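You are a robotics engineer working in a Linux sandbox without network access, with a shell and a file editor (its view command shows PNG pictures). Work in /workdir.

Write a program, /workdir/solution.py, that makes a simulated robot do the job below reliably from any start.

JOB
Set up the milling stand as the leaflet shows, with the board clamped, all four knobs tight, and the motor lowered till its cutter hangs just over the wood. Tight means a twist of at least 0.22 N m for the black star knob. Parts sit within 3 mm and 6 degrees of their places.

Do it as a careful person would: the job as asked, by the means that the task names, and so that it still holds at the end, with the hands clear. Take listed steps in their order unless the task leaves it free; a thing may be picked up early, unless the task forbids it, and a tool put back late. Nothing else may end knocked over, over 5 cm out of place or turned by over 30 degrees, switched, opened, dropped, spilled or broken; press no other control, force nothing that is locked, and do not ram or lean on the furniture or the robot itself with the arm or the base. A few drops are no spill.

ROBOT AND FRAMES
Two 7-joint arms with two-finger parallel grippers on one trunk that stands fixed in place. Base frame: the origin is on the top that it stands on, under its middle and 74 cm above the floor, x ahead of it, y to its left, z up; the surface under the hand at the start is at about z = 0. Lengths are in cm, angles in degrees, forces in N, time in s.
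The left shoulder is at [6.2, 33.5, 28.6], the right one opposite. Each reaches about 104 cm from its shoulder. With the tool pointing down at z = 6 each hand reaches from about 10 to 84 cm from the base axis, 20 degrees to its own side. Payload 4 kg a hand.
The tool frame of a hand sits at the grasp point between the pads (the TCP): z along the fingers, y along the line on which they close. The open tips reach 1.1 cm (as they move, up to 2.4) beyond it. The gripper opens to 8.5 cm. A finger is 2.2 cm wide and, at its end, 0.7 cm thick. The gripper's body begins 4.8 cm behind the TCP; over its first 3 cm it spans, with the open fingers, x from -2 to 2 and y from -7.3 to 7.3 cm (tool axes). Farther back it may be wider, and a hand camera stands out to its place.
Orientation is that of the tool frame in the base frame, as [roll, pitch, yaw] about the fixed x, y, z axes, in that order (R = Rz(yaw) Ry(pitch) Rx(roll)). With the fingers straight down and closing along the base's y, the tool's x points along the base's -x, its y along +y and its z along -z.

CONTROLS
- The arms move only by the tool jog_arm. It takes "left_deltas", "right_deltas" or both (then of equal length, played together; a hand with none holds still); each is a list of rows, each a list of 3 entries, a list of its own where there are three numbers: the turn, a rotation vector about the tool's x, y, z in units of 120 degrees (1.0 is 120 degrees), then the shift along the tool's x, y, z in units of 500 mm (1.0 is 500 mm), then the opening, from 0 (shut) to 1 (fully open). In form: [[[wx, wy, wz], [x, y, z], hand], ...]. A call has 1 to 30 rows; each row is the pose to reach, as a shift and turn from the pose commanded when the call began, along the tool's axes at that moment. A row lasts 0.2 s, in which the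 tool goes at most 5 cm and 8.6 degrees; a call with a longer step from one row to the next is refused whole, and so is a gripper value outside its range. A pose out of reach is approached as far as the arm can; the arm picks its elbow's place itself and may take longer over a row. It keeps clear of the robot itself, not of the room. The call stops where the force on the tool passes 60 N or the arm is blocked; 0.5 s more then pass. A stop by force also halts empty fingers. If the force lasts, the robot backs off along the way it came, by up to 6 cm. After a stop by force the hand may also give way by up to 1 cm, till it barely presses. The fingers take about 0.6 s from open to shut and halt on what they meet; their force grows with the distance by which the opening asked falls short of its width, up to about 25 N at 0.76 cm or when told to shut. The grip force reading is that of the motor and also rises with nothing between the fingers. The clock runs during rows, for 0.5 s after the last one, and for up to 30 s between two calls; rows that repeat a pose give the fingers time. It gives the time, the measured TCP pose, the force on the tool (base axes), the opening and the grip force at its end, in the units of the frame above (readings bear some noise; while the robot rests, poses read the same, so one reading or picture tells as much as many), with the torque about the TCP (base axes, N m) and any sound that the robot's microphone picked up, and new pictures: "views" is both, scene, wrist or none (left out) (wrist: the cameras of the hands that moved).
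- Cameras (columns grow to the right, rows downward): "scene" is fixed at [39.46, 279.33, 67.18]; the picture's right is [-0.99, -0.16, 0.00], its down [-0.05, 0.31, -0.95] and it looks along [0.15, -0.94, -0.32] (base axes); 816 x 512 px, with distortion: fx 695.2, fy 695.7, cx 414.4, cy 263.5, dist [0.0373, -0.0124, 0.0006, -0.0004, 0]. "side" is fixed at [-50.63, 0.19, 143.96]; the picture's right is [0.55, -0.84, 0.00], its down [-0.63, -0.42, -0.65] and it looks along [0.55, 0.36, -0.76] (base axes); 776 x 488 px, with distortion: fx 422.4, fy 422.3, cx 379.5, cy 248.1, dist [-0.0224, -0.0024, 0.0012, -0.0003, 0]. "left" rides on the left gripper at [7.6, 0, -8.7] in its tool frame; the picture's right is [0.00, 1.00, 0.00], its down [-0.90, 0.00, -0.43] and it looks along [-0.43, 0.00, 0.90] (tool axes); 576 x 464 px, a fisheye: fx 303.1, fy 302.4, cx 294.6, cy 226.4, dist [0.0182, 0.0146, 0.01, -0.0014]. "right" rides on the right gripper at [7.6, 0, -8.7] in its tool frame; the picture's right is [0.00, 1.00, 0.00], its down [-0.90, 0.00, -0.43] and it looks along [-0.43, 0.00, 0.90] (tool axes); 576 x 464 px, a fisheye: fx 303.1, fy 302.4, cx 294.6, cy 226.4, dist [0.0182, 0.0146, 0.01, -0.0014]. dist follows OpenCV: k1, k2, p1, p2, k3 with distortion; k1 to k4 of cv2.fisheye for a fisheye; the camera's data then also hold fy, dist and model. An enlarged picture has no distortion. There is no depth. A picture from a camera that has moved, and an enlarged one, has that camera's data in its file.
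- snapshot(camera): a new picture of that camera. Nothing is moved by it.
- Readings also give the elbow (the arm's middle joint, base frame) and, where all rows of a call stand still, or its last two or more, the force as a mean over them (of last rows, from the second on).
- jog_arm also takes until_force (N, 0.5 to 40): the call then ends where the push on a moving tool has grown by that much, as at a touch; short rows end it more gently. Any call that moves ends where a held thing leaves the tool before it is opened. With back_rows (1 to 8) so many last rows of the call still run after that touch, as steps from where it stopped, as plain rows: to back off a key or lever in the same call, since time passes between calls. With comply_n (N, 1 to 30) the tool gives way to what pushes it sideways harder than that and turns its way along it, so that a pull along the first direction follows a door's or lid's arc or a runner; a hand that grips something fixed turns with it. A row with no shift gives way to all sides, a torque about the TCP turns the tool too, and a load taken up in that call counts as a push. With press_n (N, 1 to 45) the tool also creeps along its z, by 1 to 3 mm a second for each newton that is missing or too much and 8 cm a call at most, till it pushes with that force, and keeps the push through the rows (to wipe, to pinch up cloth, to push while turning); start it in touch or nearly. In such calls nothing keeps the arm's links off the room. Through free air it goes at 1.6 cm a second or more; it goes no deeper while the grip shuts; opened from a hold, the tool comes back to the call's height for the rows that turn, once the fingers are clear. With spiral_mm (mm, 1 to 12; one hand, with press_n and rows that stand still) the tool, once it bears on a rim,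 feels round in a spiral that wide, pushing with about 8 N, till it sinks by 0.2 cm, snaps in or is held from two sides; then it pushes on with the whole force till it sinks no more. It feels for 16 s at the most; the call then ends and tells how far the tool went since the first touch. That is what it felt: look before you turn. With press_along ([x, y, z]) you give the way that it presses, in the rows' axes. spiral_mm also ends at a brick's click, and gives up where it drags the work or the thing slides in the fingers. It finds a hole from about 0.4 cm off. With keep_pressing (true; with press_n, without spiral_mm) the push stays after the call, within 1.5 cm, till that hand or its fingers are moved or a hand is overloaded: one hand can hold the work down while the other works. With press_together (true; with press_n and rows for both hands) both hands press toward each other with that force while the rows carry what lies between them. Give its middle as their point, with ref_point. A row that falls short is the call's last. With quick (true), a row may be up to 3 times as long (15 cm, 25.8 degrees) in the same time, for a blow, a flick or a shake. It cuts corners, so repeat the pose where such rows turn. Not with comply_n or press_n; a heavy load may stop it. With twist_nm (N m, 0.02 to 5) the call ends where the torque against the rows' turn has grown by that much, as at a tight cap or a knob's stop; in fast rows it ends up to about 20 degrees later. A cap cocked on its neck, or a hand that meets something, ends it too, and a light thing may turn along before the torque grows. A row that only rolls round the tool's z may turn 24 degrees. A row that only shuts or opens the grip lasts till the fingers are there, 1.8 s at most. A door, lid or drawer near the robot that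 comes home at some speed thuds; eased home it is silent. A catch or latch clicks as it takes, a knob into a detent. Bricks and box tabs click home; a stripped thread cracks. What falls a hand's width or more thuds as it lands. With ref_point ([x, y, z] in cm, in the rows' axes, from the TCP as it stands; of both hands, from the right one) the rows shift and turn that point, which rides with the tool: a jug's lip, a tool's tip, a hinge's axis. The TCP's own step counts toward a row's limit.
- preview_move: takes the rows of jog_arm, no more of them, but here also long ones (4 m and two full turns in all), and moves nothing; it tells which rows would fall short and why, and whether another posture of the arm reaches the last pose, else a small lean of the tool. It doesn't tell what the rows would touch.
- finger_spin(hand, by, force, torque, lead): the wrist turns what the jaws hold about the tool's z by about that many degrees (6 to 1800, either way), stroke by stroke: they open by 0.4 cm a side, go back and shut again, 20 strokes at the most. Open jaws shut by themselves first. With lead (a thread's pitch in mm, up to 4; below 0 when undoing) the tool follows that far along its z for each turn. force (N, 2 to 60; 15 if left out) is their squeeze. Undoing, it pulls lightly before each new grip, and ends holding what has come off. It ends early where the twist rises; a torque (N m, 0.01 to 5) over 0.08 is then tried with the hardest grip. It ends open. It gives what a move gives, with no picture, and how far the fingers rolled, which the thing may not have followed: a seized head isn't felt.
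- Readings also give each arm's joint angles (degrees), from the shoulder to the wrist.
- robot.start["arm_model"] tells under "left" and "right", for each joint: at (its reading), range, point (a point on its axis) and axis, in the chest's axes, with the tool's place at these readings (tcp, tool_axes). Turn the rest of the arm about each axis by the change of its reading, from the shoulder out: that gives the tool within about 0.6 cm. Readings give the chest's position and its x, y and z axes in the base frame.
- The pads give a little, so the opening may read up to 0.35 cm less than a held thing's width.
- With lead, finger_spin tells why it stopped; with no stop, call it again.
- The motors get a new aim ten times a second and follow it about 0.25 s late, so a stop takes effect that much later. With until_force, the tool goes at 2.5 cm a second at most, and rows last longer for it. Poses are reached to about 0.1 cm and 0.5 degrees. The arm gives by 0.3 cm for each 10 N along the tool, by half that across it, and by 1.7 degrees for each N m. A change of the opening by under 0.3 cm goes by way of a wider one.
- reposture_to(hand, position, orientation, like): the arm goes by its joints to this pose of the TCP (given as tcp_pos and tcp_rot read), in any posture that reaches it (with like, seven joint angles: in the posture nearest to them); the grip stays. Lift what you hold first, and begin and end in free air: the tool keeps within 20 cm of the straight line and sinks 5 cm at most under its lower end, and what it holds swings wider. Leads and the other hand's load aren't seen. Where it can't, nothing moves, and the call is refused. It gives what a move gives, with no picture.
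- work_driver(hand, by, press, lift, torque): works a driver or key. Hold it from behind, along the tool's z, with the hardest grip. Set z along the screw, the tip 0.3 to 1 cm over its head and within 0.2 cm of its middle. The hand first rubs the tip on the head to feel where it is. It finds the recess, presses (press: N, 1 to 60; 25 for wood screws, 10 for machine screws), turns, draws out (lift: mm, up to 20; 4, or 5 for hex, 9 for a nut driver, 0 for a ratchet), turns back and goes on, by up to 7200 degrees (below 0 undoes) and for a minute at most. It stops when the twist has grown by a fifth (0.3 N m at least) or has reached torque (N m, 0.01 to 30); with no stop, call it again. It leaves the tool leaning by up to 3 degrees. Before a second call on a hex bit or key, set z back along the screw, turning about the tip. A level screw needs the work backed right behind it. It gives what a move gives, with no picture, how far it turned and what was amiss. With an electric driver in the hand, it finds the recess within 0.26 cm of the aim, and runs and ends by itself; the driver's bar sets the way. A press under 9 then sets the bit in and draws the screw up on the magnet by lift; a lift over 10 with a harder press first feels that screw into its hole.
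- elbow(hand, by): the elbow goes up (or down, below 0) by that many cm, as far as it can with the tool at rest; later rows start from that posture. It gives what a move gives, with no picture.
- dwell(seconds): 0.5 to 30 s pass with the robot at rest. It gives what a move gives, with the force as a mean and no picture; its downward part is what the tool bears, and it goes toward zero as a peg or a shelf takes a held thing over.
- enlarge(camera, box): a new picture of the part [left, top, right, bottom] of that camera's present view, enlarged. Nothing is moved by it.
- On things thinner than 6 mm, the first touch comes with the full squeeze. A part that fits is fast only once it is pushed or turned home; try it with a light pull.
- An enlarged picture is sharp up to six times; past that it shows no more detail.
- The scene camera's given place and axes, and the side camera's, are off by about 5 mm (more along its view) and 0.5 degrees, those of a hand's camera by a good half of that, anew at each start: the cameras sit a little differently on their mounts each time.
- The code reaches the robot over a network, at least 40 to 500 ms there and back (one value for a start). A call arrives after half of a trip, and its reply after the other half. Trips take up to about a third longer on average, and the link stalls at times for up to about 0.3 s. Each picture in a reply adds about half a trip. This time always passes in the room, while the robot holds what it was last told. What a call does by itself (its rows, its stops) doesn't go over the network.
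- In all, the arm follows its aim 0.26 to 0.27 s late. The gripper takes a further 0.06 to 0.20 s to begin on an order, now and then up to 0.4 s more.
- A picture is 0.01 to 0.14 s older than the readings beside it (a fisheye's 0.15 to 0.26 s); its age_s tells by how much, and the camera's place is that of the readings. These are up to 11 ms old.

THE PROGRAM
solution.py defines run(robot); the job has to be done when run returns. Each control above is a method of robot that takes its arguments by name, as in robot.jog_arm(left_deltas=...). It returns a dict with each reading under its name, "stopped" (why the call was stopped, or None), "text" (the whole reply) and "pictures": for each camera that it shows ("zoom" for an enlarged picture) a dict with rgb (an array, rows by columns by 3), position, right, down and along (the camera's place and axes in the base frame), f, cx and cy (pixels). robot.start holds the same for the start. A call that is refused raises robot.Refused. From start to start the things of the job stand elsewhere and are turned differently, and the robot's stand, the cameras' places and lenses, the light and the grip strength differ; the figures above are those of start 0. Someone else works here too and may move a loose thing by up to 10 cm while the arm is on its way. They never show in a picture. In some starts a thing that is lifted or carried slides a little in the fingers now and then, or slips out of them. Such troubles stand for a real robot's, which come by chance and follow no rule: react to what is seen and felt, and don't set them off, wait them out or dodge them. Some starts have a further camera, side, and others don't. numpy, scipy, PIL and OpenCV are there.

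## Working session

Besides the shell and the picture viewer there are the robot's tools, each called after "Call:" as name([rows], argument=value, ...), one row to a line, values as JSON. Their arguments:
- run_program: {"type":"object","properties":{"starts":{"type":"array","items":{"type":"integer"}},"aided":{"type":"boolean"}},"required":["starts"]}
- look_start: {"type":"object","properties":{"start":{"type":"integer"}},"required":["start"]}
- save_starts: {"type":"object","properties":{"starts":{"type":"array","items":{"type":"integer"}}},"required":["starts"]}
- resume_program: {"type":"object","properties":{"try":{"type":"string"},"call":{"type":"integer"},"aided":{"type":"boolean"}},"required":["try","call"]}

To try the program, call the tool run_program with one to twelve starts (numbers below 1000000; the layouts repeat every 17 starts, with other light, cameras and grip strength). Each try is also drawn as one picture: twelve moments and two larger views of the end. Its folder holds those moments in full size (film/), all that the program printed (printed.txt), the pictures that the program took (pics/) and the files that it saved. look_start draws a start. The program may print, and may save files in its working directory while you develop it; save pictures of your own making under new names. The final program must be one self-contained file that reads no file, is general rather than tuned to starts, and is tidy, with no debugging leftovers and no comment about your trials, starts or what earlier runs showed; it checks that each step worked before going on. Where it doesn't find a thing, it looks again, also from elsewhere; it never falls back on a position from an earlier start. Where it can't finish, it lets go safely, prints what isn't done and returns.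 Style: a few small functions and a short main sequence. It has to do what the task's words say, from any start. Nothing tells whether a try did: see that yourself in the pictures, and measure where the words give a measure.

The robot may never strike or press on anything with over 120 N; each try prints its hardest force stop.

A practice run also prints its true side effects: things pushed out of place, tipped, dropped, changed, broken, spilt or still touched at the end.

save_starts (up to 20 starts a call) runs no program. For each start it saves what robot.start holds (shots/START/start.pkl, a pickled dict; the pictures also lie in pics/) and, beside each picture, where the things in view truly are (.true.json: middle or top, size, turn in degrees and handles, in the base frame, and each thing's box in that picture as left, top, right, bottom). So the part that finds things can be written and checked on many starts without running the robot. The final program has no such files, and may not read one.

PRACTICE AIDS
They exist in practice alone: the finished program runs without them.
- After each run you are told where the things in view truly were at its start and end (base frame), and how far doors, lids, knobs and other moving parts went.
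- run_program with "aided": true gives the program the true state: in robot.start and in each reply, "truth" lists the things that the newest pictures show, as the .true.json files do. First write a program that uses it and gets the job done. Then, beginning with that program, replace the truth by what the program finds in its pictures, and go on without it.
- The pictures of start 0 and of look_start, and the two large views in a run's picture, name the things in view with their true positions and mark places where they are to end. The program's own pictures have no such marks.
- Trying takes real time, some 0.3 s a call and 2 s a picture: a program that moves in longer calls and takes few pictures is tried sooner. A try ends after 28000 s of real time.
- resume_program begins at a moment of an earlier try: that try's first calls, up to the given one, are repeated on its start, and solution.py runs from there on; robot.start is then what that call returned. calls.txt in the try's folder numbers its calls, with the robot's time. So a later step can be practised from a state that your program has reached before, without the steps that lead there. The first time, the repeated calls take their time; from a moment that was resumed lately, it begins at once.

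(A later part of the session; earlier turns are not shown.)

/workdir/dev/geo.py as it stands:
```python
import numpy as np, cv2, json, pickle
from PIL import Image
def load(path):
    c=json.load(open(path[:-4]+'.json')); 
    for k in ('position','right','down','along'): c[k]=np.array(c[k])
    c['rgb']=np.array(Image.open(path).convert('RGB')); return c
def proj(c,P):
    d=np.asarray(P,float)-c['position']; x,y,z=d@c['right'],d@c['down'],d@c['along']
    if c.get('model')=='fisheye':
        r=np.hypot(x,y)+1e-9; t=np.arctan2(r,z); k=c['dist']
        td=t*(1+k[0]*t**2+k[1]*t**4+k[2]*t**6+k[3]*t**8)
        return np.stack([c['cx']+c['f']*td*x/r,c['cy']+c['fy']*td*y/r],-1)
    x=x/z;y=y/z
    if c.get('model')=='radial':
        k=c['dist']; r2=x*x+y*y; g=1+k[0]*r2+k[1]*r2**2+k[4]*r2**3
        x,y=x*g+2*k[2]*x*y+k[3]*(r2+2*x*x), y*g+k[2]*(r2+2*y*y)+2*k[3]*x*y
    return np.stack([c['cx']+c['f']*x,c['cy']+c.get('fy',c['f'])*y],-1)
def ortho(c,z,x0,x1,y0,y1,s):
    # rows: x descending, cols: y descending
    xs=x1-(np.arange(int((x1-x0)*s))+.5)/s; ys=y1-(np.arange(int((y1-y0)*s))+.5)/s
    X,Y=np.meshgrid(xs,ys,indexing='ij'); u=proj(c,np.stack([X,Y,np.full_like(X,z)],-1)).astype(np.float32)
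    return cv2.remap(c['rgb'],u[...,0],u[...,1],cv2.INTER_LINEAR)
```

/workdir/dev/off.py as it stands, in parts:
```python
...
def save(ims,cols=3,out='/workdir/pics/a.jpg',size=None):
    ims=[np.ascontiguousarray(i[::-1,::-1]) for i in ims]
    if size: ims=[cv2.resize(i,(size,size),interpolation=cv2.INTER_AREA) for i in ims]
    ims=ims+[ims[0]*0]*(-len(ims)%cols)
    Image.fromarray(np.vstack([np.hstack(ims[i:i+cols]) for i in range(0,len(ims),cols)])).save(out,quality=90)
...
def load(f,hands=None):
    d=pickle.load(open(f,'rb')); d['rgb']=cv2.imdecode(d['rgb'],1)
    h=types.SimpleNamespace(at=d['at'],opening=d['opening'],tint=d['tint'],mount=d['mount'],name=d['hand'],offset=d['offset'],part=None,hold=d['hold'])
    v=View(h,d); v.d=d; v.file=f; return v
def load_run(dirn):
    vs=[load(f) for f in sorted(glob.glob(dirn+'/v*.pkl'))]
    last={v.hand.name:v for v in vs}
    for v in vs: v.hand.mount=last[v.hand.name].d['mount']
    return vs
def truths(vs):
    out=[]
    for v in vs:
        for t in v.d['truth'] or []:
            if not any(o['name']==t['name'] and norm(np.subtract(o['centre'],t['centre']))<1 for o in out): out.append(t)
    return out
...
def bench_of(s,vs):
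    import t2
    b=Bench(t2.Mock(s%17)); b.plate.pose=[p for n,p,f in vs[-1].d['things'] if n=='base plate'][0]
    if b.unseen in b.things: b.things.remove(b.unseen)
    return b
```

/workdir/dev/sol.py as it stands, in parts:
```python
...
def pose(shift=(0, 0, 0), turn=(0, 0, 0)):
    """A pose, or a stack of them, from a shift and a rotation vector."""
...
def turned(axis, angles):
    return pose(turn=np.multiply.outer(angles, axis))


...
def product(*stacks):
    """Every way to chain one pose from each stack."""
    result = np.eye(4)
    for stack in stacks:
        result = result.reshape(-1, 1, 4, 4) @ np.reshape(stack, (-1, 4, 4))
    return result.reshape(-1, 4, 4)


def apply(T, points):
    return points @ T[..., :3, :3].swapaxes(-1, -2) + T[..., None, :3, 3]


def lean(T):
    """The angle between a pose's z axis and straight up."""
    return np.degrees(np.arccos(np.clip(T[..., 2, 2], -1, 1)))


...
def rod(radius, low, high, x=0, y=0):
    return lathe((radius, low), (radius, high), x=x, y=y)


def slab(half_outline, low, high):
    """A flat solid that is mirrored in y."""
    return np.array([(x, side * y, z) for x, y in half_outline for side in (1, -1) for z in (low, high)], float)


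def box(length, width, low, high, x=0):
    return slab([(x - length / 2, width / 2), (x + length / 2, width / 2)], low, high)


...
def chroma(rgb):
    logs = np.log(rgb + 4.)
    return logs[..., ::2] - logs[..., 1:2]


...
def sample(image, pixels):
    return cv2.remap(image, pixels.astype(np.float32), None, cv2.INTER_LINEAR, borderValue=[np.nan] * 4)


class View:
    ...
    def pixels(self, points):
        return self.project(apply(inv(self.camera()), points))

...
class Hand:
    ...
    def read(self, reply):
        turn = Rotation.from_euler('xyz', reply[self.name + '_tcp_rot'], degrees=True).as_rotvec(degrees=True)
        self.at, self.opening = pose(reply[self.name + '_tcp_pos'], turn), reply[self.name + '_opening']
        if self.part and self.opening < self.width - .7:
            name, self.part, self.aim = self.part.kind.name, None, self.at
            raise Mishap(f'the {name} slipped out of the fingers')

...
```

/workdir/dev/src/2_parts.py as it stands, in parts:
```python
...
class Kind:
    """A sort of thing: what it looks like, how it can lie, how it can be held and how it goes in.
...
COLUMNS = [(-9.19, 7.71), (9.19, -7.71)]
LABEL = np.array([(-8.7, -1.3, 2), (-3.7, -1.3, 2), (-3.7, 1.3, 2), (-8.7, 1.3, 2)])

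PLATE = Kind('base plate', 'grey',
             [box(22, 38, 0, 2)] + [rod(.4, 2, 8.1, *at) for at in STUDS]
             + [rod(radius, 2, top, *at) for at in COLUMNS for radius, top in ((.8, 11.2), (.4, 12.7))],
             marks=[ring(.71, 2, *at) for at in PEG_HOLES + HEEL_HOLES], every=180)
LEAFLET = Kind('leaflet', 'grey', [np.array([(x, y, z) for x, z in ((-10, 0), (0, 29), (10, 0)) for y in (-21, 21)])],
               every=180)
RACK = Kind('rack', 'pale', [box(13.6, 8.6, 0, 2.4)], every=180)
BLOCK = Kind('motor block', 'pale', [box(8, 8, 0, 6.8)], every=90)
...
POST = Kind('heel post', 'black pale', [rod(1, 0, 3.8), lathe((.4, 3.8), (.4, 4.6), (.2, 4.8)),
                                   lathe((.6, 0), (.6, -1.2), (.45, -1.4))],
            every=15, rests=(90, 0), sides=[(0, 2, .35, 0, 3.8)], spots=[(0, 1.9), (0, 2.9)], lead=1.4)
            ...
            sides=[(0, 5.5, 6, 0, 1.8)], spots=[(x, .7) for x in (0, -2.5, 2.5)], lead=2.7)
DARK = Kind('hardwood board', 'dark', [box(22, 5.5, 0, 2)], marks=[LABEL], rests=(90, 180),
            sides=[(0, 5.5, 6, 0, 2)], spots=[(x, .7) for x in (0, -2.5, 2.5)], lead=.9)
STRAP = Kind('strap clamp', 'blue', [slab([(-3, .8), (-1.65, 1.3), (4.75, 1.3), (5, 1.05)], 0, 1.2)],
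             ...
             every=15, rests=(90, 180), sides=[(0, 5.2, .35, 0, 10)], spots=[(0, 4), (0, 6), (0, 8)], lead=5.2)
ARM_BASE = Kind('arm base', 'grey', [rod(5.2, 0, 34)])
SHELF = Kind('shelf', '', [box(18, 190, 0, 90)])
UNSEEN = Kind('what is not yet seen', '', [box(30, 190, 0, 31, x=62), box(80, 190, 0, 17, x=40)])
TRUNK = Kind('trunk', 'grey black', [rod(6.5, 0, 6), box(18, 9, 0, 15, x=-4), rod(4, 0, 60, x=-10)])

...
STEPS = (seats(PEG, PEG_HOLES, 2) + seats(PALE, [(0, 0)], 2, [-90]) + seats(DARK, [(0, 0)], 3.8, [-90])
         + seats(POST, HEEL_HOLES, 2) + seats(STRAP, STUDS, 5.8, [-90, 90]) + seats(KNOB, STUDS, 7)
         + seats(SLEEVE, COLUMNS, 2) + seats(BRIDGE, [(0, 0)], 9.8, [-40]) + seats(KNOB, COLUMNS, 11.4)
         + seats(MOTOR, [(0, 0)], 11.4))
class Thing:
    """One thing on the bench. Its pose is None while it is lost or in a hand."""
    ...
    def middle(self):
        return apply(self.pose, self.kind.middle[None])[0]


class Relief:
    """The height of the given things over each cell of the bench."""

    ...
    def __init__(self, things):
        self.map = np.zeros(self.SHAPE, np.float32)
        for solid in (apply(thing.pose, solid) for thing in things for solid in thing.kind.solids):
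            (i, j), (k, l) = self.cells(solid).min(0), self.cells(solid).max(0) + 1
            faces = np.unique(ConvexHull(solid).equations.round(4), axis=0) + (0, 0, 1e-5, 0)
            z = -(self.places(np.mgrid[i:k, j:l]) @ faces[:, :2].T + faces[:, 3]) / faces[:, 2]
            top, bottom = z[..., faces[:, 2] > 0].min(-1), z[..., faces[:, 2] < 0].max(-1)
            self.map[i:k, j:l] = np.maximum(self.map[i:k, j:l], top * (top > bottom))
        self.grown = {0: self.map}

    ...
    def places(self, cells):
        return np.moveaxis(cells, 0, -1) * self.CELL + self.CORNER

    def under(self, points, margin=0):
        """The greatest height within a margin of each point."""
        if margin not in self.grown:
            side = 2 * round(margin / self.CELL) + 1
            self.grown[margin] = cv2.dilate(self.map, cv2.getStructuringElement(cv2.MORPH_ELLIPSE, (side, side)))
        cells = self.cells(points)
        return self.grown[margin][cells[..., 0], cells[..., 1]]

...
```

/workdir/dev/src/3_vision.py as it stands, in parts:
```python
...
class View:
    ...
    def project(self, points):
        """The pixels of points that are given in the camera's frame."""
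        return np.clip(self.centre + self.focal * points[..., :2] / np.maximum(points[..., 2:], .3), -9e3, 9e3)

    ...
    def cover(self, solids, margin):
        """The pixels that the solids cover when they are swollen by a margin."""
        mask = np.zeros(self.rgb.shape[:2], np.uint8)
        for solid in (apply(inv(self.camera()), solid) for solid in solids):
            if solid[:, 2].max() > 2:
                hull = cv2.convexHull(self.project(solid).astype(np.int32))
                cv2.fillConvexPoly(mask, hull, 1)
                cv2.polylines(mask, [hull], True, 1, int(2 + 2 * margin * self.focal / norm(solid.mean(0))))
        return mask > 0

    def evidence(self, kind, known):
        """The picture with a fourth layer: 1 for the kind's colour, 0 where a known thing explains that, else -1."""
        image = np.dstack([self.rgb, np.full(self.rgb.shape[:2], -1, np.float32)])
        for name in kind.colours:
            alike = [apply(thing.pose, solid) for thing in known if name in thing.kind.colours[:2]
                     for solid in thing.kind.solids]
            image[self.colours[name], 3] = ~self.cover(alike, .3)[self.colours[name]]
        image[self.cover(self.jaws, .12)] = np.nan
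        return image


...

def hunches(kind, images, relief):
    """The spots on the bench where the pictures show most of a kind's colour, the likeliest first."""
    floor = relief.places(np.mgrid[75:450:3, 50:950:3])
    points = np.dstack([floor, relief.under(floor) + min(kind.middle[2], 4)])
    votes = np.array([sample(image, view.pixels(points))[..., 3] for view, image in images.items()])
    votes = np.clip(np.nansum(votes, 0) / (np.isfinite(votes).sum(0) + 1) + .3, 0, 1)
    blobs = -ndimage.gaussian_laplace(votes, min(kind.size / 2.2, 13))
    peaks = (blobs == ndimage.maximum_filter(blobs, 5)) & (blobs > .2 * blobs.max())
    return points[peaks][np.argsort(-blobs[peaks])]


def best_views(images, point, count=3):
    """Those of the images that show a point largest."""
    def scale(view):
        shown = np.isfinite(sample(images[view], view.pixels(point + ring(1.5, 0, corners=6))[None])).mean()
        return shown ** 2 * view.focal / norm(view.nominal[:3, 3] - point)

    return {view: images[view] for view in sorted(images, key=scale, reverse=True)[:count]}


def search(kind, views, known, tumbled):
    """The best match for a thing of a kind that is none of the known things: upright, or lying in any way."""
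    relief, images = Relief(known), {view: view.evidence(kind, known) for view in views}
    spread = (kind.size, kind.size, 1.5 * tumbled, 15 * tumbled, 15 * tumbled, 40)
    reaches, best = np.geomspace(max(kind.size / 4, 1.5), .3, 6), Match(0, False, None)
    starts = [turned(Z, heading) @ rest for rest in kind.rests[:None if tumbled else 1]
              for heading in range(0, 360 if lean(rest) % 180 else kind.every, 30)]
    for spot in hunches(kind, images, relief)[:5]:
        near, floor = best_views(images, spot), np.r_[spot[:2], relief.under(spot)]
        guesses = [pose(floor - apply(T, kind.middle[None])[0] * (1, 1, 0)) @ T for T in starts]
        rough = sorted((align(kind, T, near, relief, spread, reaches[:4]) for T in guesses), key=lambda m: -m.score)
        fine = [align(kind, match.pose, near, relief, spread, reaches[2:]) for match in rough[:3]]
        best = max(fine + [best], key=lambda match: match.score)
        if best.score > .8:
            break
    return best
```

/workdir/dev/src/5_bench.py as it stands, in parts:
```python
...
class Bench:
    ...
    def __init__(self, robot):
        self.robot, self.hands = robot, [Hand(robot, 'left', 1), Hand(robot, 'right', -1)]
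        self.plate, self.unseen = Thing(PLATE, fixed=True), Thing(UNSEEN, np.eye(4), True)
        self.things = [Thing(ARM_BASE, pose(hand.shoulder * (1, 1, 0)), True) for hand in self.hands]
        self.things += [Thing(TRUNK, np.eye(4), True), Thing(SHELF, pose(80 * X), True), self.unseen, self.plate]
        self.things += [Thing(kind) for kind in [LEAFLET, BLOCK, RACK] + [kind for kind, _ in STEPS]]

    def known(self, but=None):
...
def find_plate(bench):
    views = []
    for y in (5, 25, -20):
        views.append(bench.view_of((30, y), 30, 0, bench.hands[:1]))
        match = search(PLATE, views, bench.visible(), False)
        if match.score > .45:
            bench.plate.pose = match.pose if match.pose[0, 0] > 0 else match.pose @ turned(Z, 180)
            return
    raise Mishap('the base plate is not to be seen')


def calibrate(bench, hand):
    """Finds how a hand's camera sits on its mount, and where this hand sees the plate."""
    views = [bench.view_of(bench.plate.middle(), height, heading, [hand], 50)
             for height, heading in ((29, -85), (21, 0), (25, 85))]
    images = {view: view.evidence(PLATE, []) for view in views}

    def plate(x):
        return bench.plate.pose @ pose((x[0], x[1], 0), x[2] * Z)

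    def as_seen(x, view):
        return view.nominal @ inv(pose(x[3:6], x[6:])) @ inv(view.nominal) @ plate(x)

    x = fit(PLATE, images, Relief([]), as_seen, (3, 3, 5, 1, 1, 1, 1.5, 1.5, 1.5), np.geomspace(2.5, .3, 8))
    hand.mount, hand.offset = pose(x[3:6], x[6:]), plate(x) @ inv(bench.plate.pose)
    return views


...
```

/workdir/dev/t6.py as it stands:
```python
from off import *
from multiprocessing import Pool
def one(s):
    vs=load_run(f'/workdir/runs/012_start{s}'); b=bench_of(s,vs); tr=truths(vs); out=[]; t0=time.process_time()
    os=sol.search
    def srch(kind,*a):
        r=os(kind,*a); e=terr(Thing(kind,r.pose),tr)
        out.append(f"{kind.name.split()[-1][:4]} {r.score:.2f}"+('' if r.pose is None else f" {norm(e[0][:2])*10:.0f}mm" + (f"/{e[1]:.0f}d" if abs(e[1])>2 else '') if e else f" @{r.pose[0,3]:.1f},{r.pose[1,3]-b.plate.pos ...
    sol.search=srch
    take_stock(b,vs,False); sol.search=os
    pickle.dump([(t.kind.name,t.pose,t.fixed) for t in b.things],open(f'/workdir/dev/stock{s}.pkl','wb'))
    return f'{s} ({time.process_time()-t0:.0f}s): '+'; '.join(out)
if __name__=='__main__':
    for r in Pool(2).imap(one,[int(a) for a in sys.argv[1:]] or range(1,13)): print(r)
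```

View /workdir/pics/a.jpg

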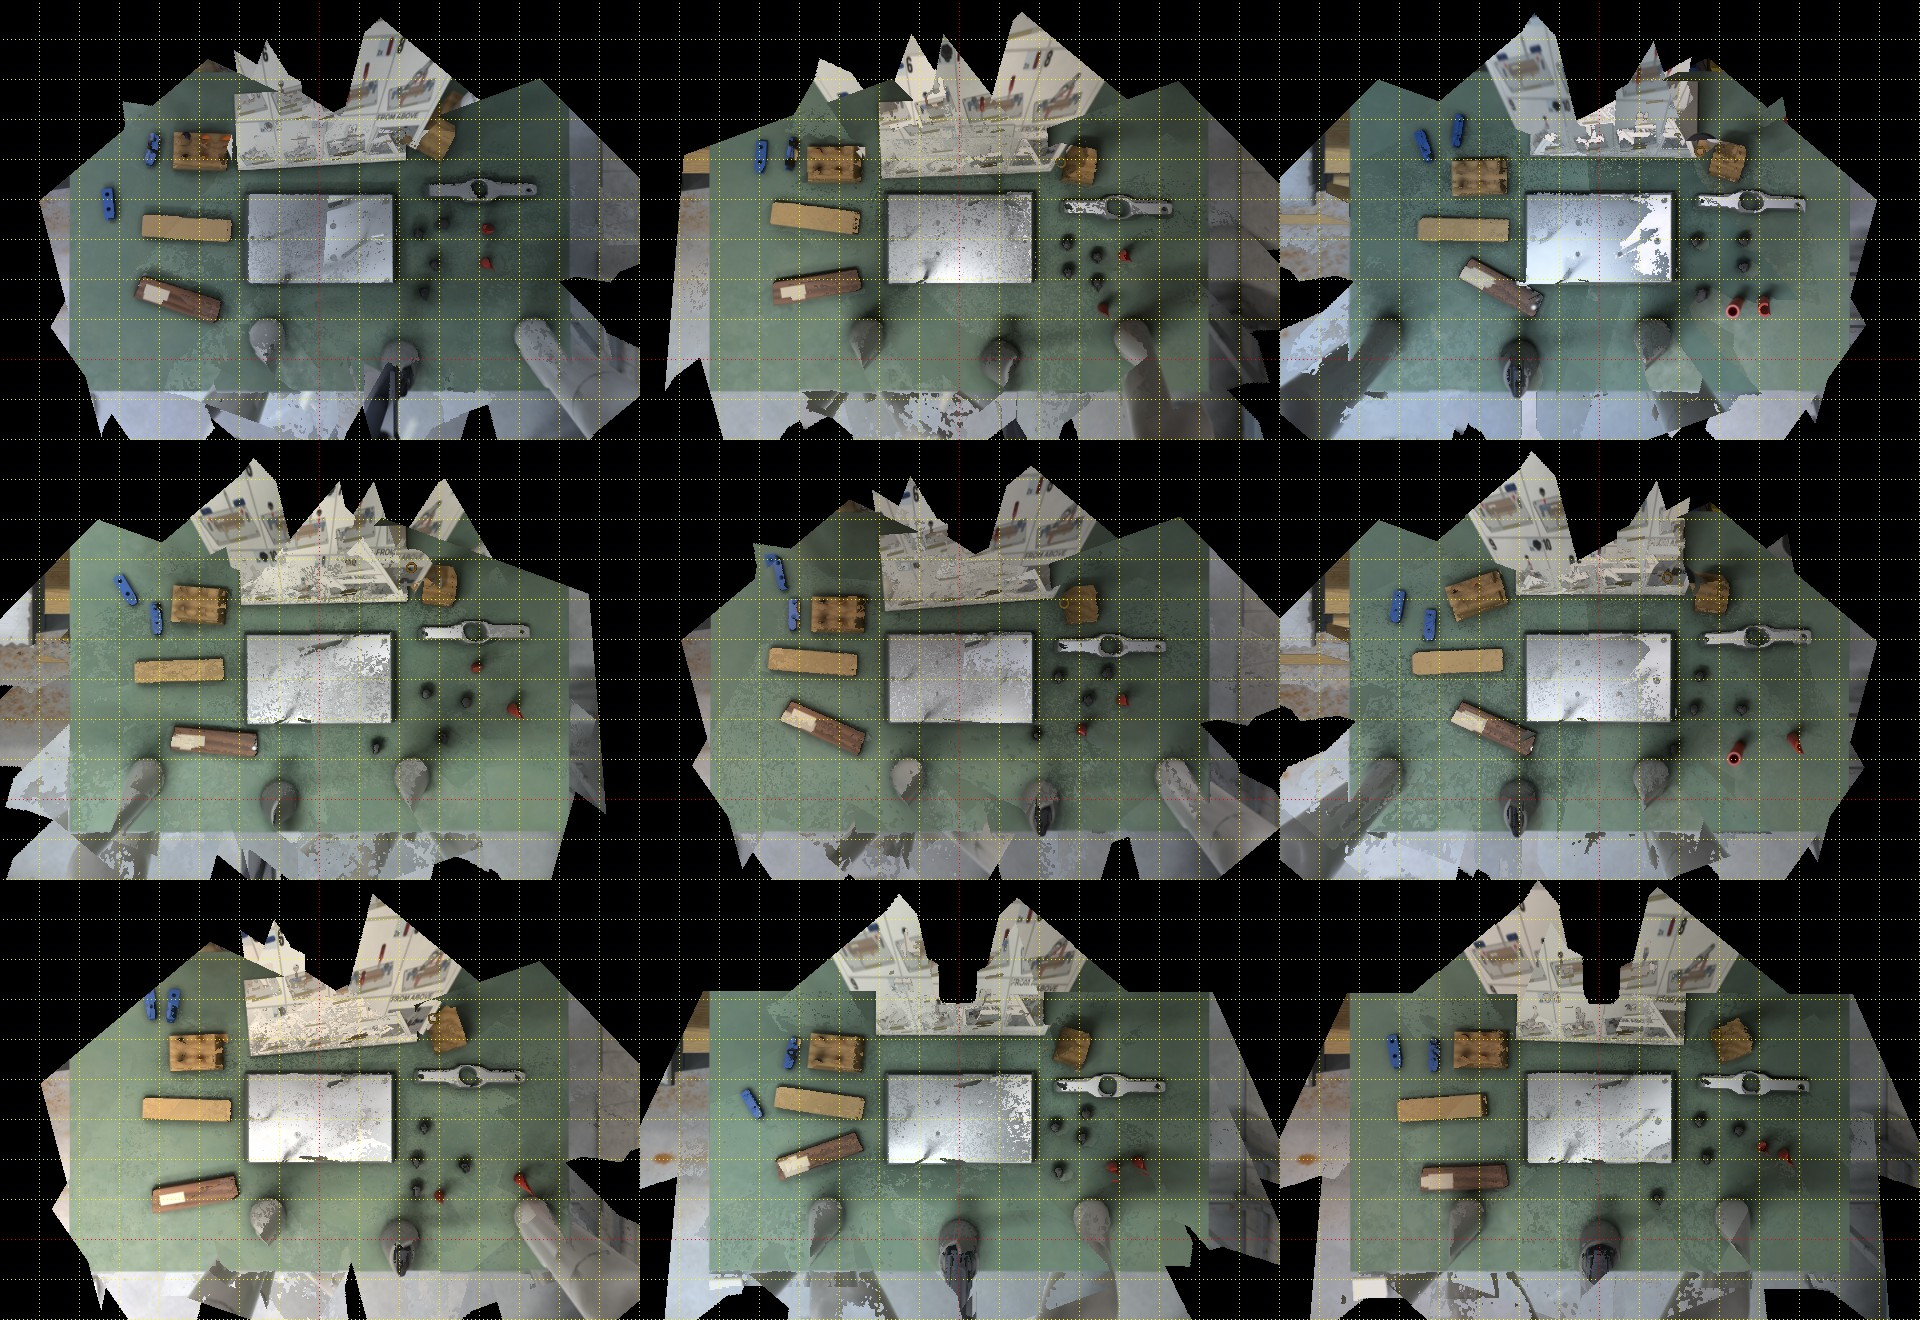

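```bash
cd /workdir/dev; cat > t8.py <<'E'
from off import *
s=12
vs=load_run(f'/workdir/runs/012_start{s}')
cs=[geo.load(f'/workdir/shots/{s}/pics/000_{n}.png') for n in ('left','right')]
def rect(c,x0,hd,ln,view=None):
    u,w=np.meshgrid(np.arange(25,-25,-.125),np.arange(36,-3,-.125))
    T=pose((x0,0,0),hd*Z)@turned(Y,ln); P=apply(T,np.stack([0*u,u,w],-1))
    if view is None: return cv2.remap(c['rgb'],(geo.proj(c,P)-.5).astype(np.float32),None,cv2.INTER_LINEAR)
    return np.nan_to_num(sample(view.rgb,view.pixels(P))).astype(np.uint8)
ims=[]
for ln in (8,12,16,20):
    a,b=rect(cs[0],49.3,-1.5,ln),rect(cs[1],49.3,-1.5,ln); im=(a//2+b//2); im[::40,::4]=(255,0,0); im[::4,::40]=(255,0,0); ims.append(im[::-1,::-1])
sc=Image.open(f'/workdir/shots/{s}/pics/000_scene.png').convert('RGB'); 
save(ims,4); 
import os
print(os.listdir(f'/workdir/shots/{s}/pics'))
top=np.array(Image.open('/workdir/pics/a.jpg')); row=[np.array(Image.open(f'/workdir/shots/{k}/pics/000_scene.png').convert('RGB').resize((800,502))) for k in (12,11)]
Image.fromarray(np.vstack([top,np.hstack(row)])).save('/workdir/pics/a.jpg',quality=90)
E
python3 t8.py
```

```text
['000_scene.png', '000_left.json', '000_left.png', '000_side.true.json', '000_scene.json', '000_scene.true.json', '000_right.true.json', '000_right.png', '000_left.true.json', '000_side.json', '000_right.json', '000_side.png']
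```

View /workdir/pics/a.jpg

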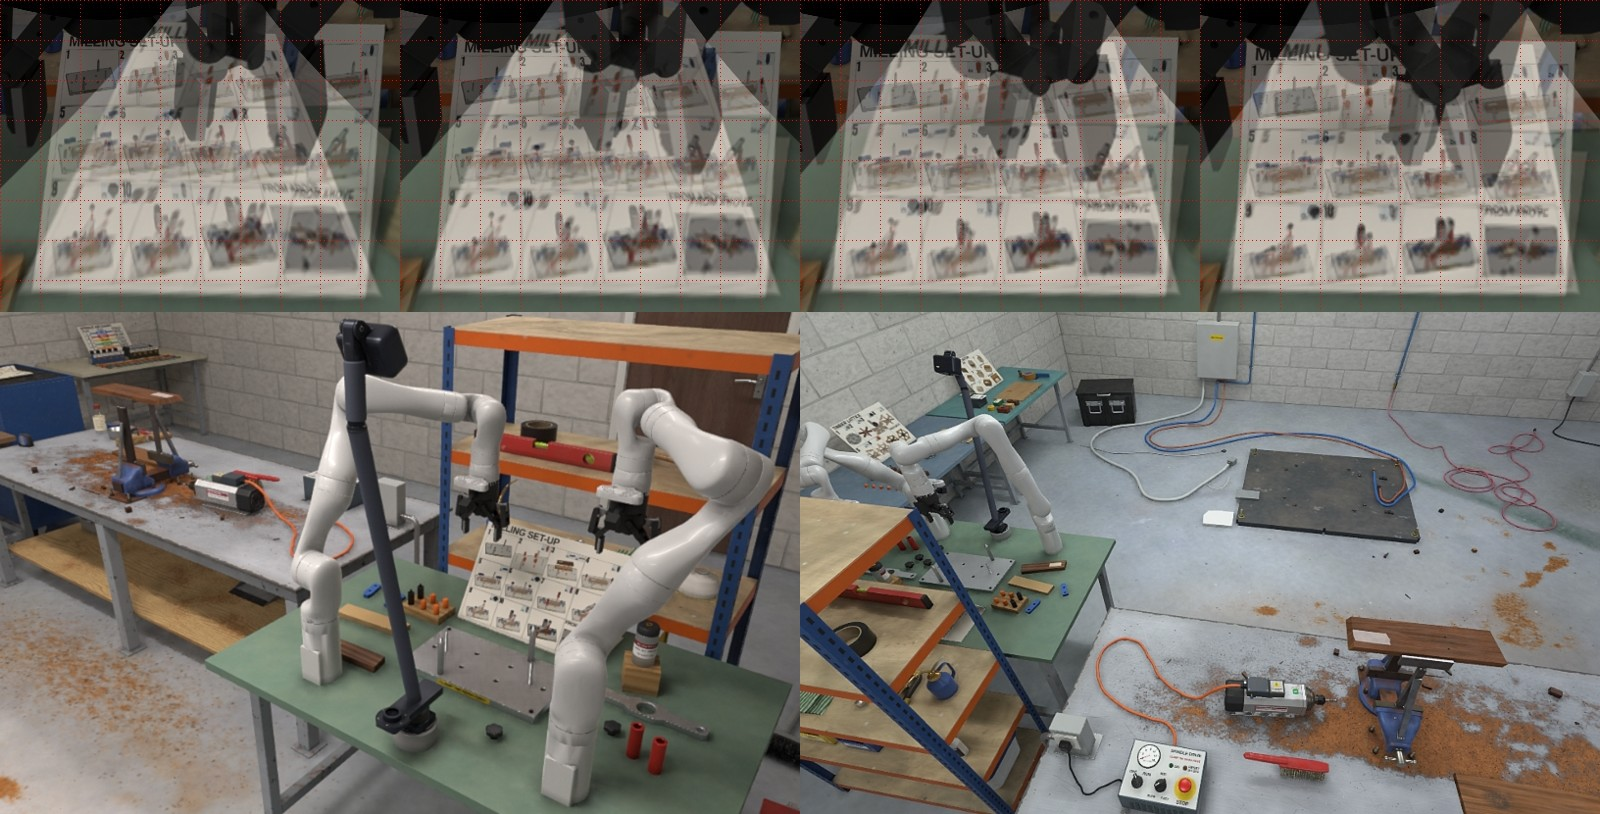

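```bash
cd /workdir/dev; cat > t8.py <<'E'
from off import *
import os
s=12
cs=[geo.load(f'/workdir/shots/{s}/pics/000_{n}.png') for n in ('left','right')]
def rect(c,x0,hd,ln):
    u,w=np.meshgrid(np.arange(25,-25,-.125),np.arange(36,-3,-.125))
    T=pose((x0,0,0),hd*Z)@turned(Y,ln); P=apply(T,np.stack([0*u,u,w],-1))
    return cv2.remap(c['rgb'],(geo.proj(c,P)-.5).astype(np.float32),None,cv2.INTER_LINEAR)
ims=[]
for ln in (20,22,24,26):
    a,b=rect(cs[0],49.3,-1.5,ln),rect(cs[1],49.3,-1.5,ln); im=(a//2+b//2); im[::40,::4]=(255,0,0); im[::4,::40]=(255,0,0); ims.append(im)
top=np.hstack(ims)
# voxel-carve orange beams and blue uprights
rows=[]
xs=np.arange(40,120,.5); ys=np.arange(-100,100,.5)
for s in (0,3,4,2,11,12,15,8):
    cams=[geo.load(f) for f in glob.glob(f'/workdir/shots/{s}/pics/000_*.png') if 'sc' in f or 'si' in f]
    im=np.zeros((len(xs),len(ys),3),np.float32)
    for k,c in enumerate(cams):
        ch=chroma(c['rgb'].astype(np.float32)); blue=((ch[...,1]>.25)&(ch[...,0]<-.2)).astype(np.float32)
        for z in range(-10,70,5):
            P=np.stack(np.meshgrid(xs,ys,z,indexing='ij'),-1)[:,:,0].astype(float)
            im[...,k]+=cv2.remap(blue,(geo.proj(c,P)-.5).astype(np.float32),None,cv2.INTER_LINEAR)*16
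    im=im.clip(0,255).astype(np.uint8); im[::20,::4]=255; im[::4,200]=255; rows.append(im[::-1,::-1]); print(s,len(cams))
Image.fromarray(np.vstack([top,np.hstack(rows[:4]),np.hstack(rows[4:])])).save('/workdir/pics/a.jpg',quality=90)
E
python3 t8.py
```

```text
0 2
3 2
4 2
2 2
11 2
12 2
15 2
8 2
```

View /workdir/pics/a.jpg

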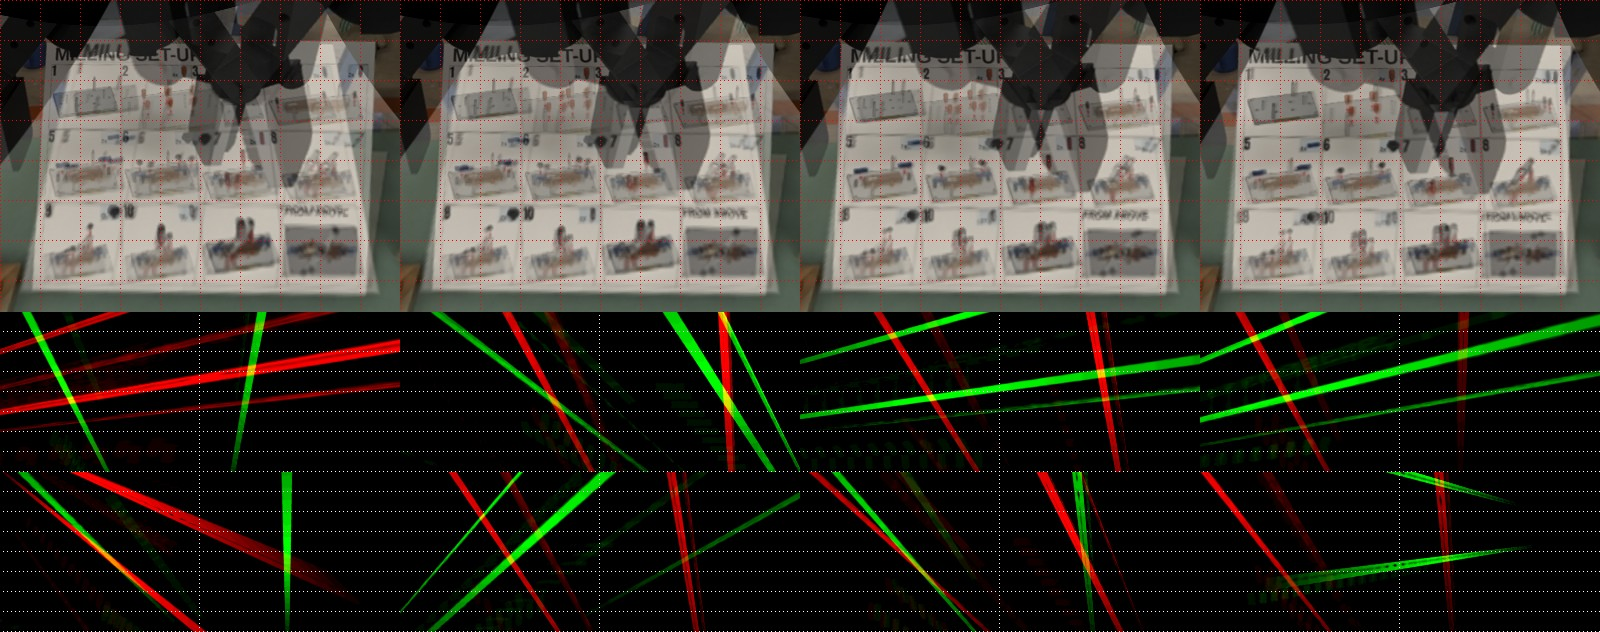

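```bash
cd /workdir/dev; cat > t8.py <<'E'
from off import *
ims=[]
for s,i in ((2,9),(4,9),(9,4),(3,9)):
    vs=load_run(f'/workdir/runs/012_start{s}'); ims.append(cv2.resize((vs[i].rgb*1.3).clip(0,255).astype(np.uint8)[::-1,::-1],(400,400)))
row=[]
for s in (7,2,9,11):
    vs=load_run(f'/workdir/runs/012_start{s}'); t=[t for t in truths(vs) if 'hardwood' in t['name']][0]
    T=pose(np.r_[t['centre'][:2],0],t['yaw']*Z); u,w=np.meshgrid(np.arange(-12.5,12.5,1/32),np.arange(4,-4,-1/32))
    im=np.nan_to_num(sample(vs[5].rgb,vs[5].pixels(apply(T,np.stack([u,w,0*u+2],-1))))).astype(np.uint8); im[::32,::3]=255; im[::3,16::32]=255; row.append(im)
Image.fromarray(np.vstack([np.hstack(ims),np.hstack(row[:2]),np.hstack(row[2:])])).save('/workdir/pics/a.jpg',quality=90)
E
python3 t8.py
```

```text
(no output)
```

View /workdir/pics/a.jpg

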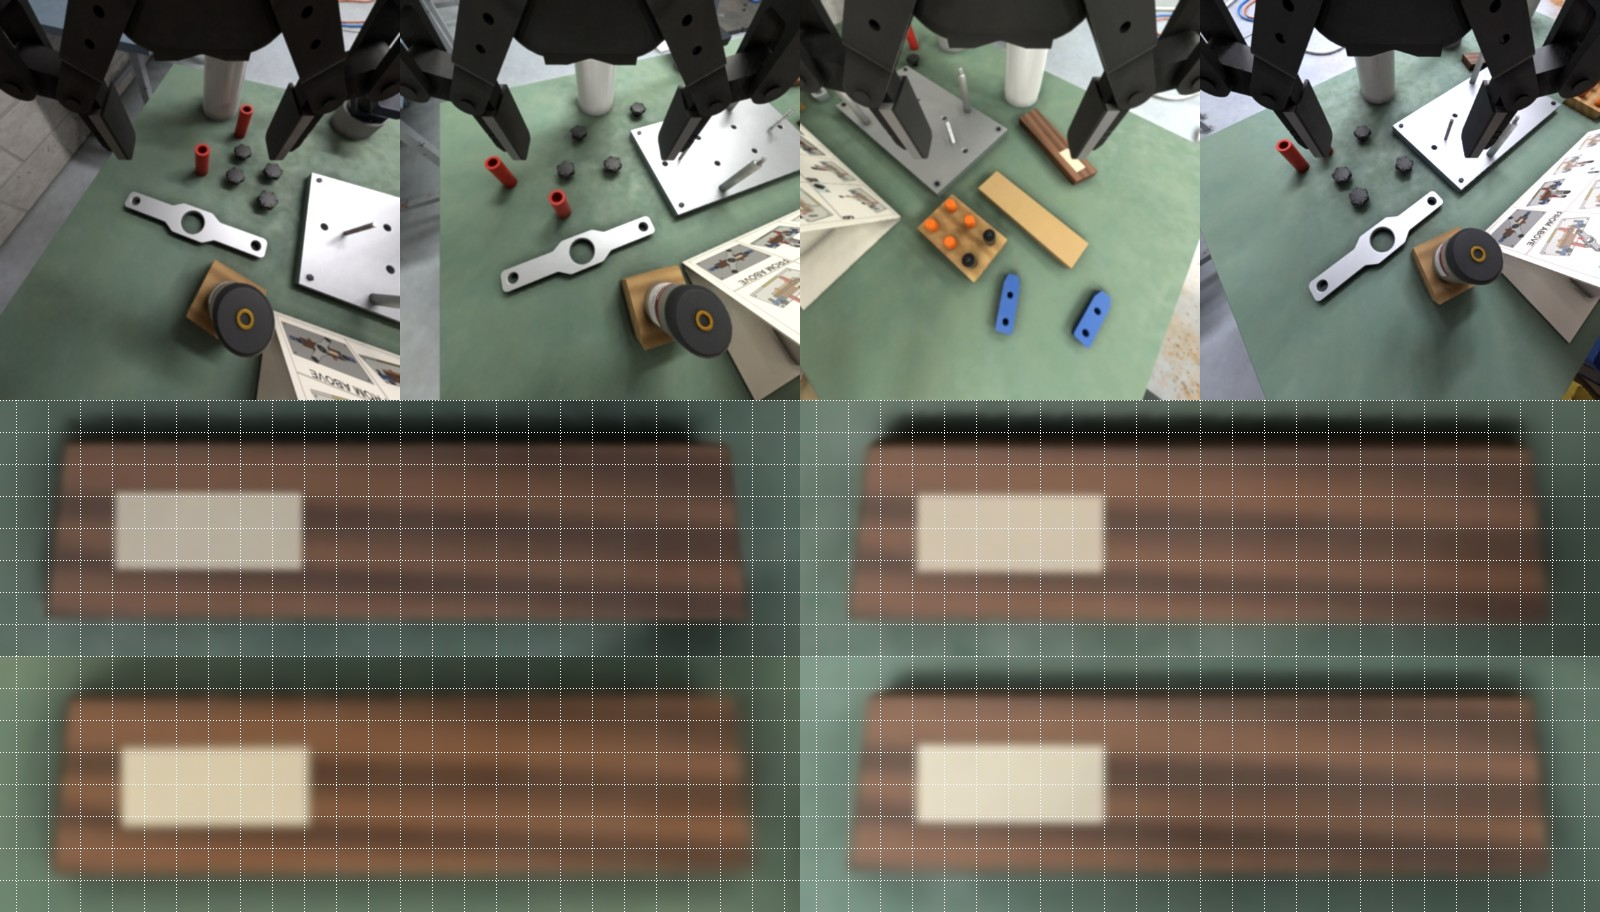

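```bash
cd /workdir/dev; python3 - <<'E'
p='src/2_parts.py'; s=open(p).read()
s=s.replace("LABEL = np.array([(-8.7, -1.3, 2), (-3.7, -1.3, 2), (-3.7, 1.3, 2), (-8.7, 1.3, 2)])","LABEL = np.array([(-8.85, -1.22, 2), (-3, -1.22, 2), (-3, 1.22, 2), (-8.85, 1.22, 2)])")
s=s.replace("""[np.array([(x, y, z) for x, z in ((-10, 0), (0, 29), (10, 0)) for y in (-21, 21)])],
               every=180)""","""[np.array([(x, y, z) for x, z in ((0, 0), (13.1, 28.1), (18.5, 0)) for y in (-21, 21)])])""")
s=s.replace("""DARK = Kind('hardwood board', 'dark', [box(22, 5.5, 0, 2)], marks=[LABEL], rests=(90, 180),
            sides""","""DARK = Kind('hardwood board', 'dark', [turned(Z, -90)[:3, :3].dot(slab([(-2.75, 10.3), (2.75, 11)], 0, 2).T).T],
            marks=[LABEL], rests=(90, 180), sides""")
s=s.replace("[turned(Z, -90)[:3, :3].dot(slab([(-2.75, 10.3), (2.75, 11)], 0, 2).T).T]","[slab([(2.75, 10.3), (-2.75, 11)], 0, 2)[:, [1, 0, 2]]]")
s=s.replace("ARM_BASE = Kind('arm base', 'grey', [rod(5.2, 0, 34)])","TABLE = Kind('table', 'table', [box(76, 123, -1, 0)])\nARM_BASE = Kind('arm base', 'grey black', [rod(4.8, 0, 34)])")
s=s.replace("TRUNK = Kind('trunk', 'grey black', [rod(6.5, 0, 6), box(18, 9, 0, 15, x=-4), rod(4, 0, 60, x=-10)])","TRUNK = Kind('trunk', 'grey black', [rod(4.9, 0, 6), box(16, 7, 0, 12, x=-2), rod(4, 0, 60, x=-3)])")
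open(p,'w').write(s)
p='src/3_vision.py'; s=open(p).read()
s=s.replace('''            if solid[:, 2].max() > 2:
                hull = cv2.convexHull(self.project(solid).astype(np.int32))
''','''            front, behind = solid[solid[:, 2] > 1], solid[solid[:, 2] <= 1, None]
            cuts = behind + (front - behind) * (1 - behind[..., 2:]) / (front - behind)[..., 2:]
            if len(front):
                hull = cv2.convexHull(self.project(np.vstack([front, *cuts])).astype(np.int32))
''')
s=s.replace("np.maximum(points[..., 2:], .3), -9e3, 9e3)","np.maximum(points[..., 2:], .3), -1e5, 1e5)")
a=s.index("        image = np.dstack([self.rgb, np.full"); b=s.index("        image[self.cover(self.jaws")
s=s[:a]+'''        def taken_by(colour):
            return self.cover([solid for thing in known if colour in thing.kind.colours[:2]
                               for solid in thing.solids()], .3)

        image, on_table = np.dstack([self.rgb, np.full(self.rgb.shape[:2], -1, np.float32)]), taken_by('table')
        for colour in kind.colours:
            image[self.colours[colour], 3] = (on_table & ~taken_by(colour))[self.colours[colour]]
'''+s[b:]
a=s.index("def hunches("); b=s.index("def best_views")
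s=s[:a]+'''def hunches(kind, rest, images, relief):
    """The spots where the pictures show most of a kind's colour, as (strength, point under it)."""
    floor = relief.places(np.mgrid[75:450:3, 50:950:3])
    floor = np.dstack([floor, relief.under(floor)])
    points = floor + min(apply(rest, kind.solids[0])[:, 2].max(), 10) * Z
    votes = np.array([sample(image, view.pixels(points))[..., 3] for view, image in images.items()])
    weights = np.isfinite(votes) * np.array([(30 / norm(points - view.nominal[:3, 3], axis=2)) ** 4 for view in images])
    votes = np.clip(np.nansum(votes * weights, 0) / (weights.sum(0) + .05), 0, 1)
    scale = min(np.median(np.ptp(apply(rest, kind.solids[0]), axis=0)[:2]) / 1.8, 13)
    blobs = -ndimage.gaussian_laplace(votes, scale) * scale ** 2
    peaks = (blobs == ndimage.maximum_filter(blobs, 5)) & (blobs > .04)
    return sorted(zip(blobs[peaks], floor[peaks]), key=lambda hunch: -hunch[0])


'''+s[b:]
a=s.index("    starts = [turned(Z, heading)"); b=s.index("        rough = sorted(")
s=s[:a]+'''    spots = [(strength, spot, rest) for rest in kind.rests[:None if tumbled else 1]
             for strength, spot in hunches(kind, rest, images, relief)[:5]]
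    for _, spot, rest in sorted(spots, key=lambda row: -row[0]):
        near, rest = best_views(images, spot + kind.middle[2] * Z), pose(-apply(rest, kind.middle[None])[0] * (1, 1, 0)) @ rest
        guesses = product(pose(spot), turned(Z, np.arange(0, 360 if lean(rest) % 180 else kind.every, 30)), rest)
'''+s[b:]
open(p,'w').write(s)
p='src/2_parts.py'; s=open(p).read()
s=s.replace('''        return apply(self.pose, self.kind.middle[None])[0]
''','''        return apply(self.pose, self.kind.middle[None])[0]

    def solids(self):
        return [apply(self.pose, solid) for solid in self.kind.solids]
''')
s=s.replace("for solid in (apply(thing.pose, solid) for thing in things for solid in thing.kind.solids):","for solid in (solid for thing in things for solid in thing.solids()):")
open(p,'w').write(s)
p='src/5_bench.py'; s=open(p).read()
s=s.replace("self.plate, self.unseen = Thing(PLATE, fixed=True), Thing(UNSEEN, np.eye(4), True)","self.table, self.plate = Thing(TABLE, pose(30 * X), True), Thing(PLATE, fixed=True)\n        self.unseen = Thing(UNSEEN, np.eye(4), True)")
s=s.replace("self.unseen, self.plate]","self.unseen, self.table, self.plate]")
s=s.replace("@ turned(Z, 180)\n            return","@ turned(Z, 180)\n            bench.table.pose = bench.plate.pose\n            return")
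s=s.replace("view.evidence(PLATE, [])","view.evidence(PLATE, [bench.table])")
s=s.replace("[Thing(kind) for kind in [LEAFLET, BLOCK, RACK] + [kind for kind, _ in STEPS]]","[Thing(kind) for kind in [LEAFLET, BLOCK, RACK] + [kind for kind, _ in STEPS]]\n        self.things.sort(key=lambda thing: thing.kind is POST)")
open(p,'w').write(s)
E
sed -i "s/    if b.unseen in b.things: b.things.remove(b.unseen)/    b.table.pose=b.plate.pose\n    if b.unseen in b.things: b.things.remove(b.unseen)/" off.py
export OMP_NUM_THREADS=1 OPENBLAS_NUM_THREADS=1; python3 t6.py
```

```text
1 (19s): leaf 0.72 @48.1,-1.1; bloc 0.83 @54.6,-28.8; rack 0.92 @51.6,29.4; peg 0.98 1mm; peg 1.00 1mm; peg 0.95 0mm; peg 0.95 1mm; boar 0.96 0mm; boar 0.97 1mm; clam 1.00 1mm; clam 0.83 0mm; knob 0.85 @31.4,-24.8; knob 0.84 1mm; slee 0.91 1mm; slee 0.90 2mm; brid 0.77 1mm; knob 0.93 @34.1,-31.4; knob 0.86 0mm; moto 0.92 2mm; post 0.84 0mm; post 0.71 1mm
2 (18s): leaf 0.80 @46.1,-1.3; bloc 0.74 @47.9,-30.0; rack 0.81 @48.4,31.0; peg 0.93 1mm; peg 0.98 1mm; peg 0.94 1mm; peg 0.98 1mm; boar 0.93 1mm; boar 0.93 3mm; clam 0.99 1mm; clam 0.74 1mm; knob 0.83 @19.2,-34.0; knob 0.90 1mm; slee 0.80 1mm; slee 0.68 1mm; brid 0.75 1mm; knob 0.80 @28.8,-26.7; knob 0.77 1mm; moto 0.81 1mm; post 0.81 1mm; post 0.92 1mm
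3 (23s): leaf 0.71 @68.9,-3.8; bloc 0.77 @48.9,-32.0; rack 0.84 @45.2,29.6; peg 0.89 1mm; peg 0.98 1mm; peg 1.00 1mm; peg 0.98 1mm; boar 0.88 1mm; boar 0.63 2mm; clam 0.96 1mm; clam 1.00 1mm; knob 0.92 @29.8,-35.9; knob 0.91 1mm; slee 0.46 1mm; slee 0.46 1mm; brid 0.60 1mm; knob 0.79 0mm; knob 0.71 @29.6,-24.1; moto 0.82 1mm; post 0.77 0mm; post 0.77 0mm
4 (21s): leaf 0.58 @67.3,9.6; bloc 0.77 @52.4,-30.0; rack 0.89 @48.3,29.6; peg 1.00 1mm; peg 1.00 0mm; peg 0.41 @50.2,29.9; peg 0.41 @50.2,29.9; boar 0.99 1mm; boar 0.70 2mm; clam 0.87 1mm; clam 0.98 1mm; knob 0.96 @24.6,-36.5; knob 0.92 1mm; slee 0.77 1mm; slee 0.72 1mm; brid 0.71 1mm; knob 0.89 @26.7,-26.7; knob 0.75 0mm; moto 0.62 0mm; post 0.93 1mm; post 0.87 1mm
5 (20s): leaf 0.73 @48.6,-2.4; bloc 0.68 @47.9,-30.3; rack 0.85 @45.9,30.0; peg 0.96 1mm; peg 1.00 1mm; peg 0.99 1mm; peg 1.00 1mm; boar 0.99 1mm; boar 1.03 2mm; clam 0.87 1mm; clam 0.86 2mm; knob 0.89 0mm; knob 0.84 @31.5,-36.6; slee 0.83 0mm; slee 0.69 0mm; brid 0.75 1mm; knob 0.88 @30.6,-24.8; knob 0.72 0mm; moto 0.88 1mm; post 0.82 2mm; post 0.83 @40.1,-8.5
6 (19s): leaf 0.56 @65.9,-0.9; bloc 0.77 @49.1,-30.4; rack 0.83 @46.2,31.1; peg 0.98 1mm; peg 0.90 1mm; peg 0.99 1mm; peg 0.98 1mm; boar 0.96 0mm; boar 0.93 1mm; clam 0.98 1mm; clam 0.92 1mm; knob 0.83 @28.8,-23.8; knob 0.84 @25.6,-30.3; slee 0.80 1mm; slee 0.83 1mm; brid 0.67 1mm; knob 0.85 1mm; knob 0.91 1mm; moto 0.87 1mm; post 0.89 1mm; post 0.84 0mm
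7 (20s): leaf 0.53 @51.1,0.3; bloc 0.78 @50.5,-27.7; rack 0.86 @50.6,30.8; peg 1.00 1mm; peg 0.99 0mm; peg 0.99 1mm; peg 1.00 0mm; boar 0.97 1mm; boar 0.89 1mm; clam 0.99 0mm; clam 1.00 1mm; knob 0.95 0mm; knob 0.81 @30.8,-24.7; slee 0.72 1mm; slee 0.24 5mm; brid 0.73 1mm; knob 0.92 @22.7,-23.4; knob 0.88 1mm; moto 0.71 1mm; post 0.89 1mm; post 0.93 1mm
8 (19s): leaf 0.89 @47.6,-3.1; bloc 0.72 @51.0,-31.2; rack 0.84 @46.5,30.9; peg 0.98 1mm; peg 0.98 1mm; peg 0.96 1mm; peg 0.99 0mm; boar 0.93 0mm; boar 0.78 1mm; clam 0.88 1mm; clam 1.00 0mm; knob 0.91 0mm; knob 0.87 @19.9,-23.6; slee 0.96 1mm; slee 0.71 0mm; brid 0.75 1mm; knob 0.82 @28.0,-25.5; knob 0.88 1mm; moto 0.82 1mm; post 0.90 0mm; post 0.89 0mm
9 (22s): leaf 0.51 @49.8,-3.7; bloc 0.71 @50.5,-30.5; rack 0.79 @43.9,28.9; peg 0.95 1mm; peg 0.92 1mm; peg 0.99 1mm; peg 0.95 1mm; boar 0.99 1mm; boar 0.86 1mm; clam 0.83 0mm; clam 0.99 0mm; knob 0.89 1mm; knob 0.89 0mm; slee 0.91 1mm; slee 0.93 1mm; brid 0.57 1mm; knob 0.86 @26.8,-25.1; knob 0.75 @27.5,-35.2; moto 0.96 1mm; post 0.74 0mm; post 0.70 0mm
10 (18s): leaf 0.89 @51.0,0.2; bloc 0.76 @48.3,-31.4; rack 0.85 @43.7,27.7; peg 0.98 1mm; peg 0.99 1mm; peg 1.00 0mm; peg 0.97 1mm; boar 0.96 1mm; boar 0.45 15mm; clam 0.95 2mm; clam 0.85 2mm; knob 0.89 @30.3,-35.4; knob 0.87 1mm; slee 0.76 2mm; slee 0.71 2mm; brid 0.78 1mm; knob 0.87 1mm; knob 0.80 @30.7,-25.5; moto 0.89 1mm; post 0.86 1mm; post 0.90 1mm
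11 (20s): leaf 0.53 @51.1,7.0; bloc 0.77 @47.6,-28.5; rack 0.89 @46.4,30.3; peg 1.00 0mm; peg 0.99 1mm; peg 1.00 1mm; peg 0.99 1mm; boar 0.99 0mm; boar 1.00 1mm; clam 0.99 1mm; clam 0.84 1mm; knob 0.89 1mm; knob 0.84 @31.4,-31.6; slee 0.85 1mm; slee 0.91 2mm; brid 0.74 1mm; knob 0.78 @28.2,-24.1; knob 0.26 @49.7,35.2; moto 0.73 1mm; post 0.90 1mm; post 0.86 1mm
12 (21s): leaf 0.48 @67.9,6.3; bloc 0.71 @48.9,-32.5; rack 0.84 @47.1,29.7; peg 0.96 1mm; peg 0.96 1mm; peg 0.97 1mm; peg 0.95 1mm; boar 0.97 1mm; boar 0.92 2mm; clam 0.98 0mm; clam 0.83 1mm; knob 0.84 1mm; knob 0.84 @27.3,-34.2; slee 0.83 0mm; slee 0.79 1mm; brid 0.72 1mm; knob 0.80 0mm; knob 0.73 @29.6,-24.5; moto 0.92 1mm; post 0.79 1mm; post 0.69 1mm
```

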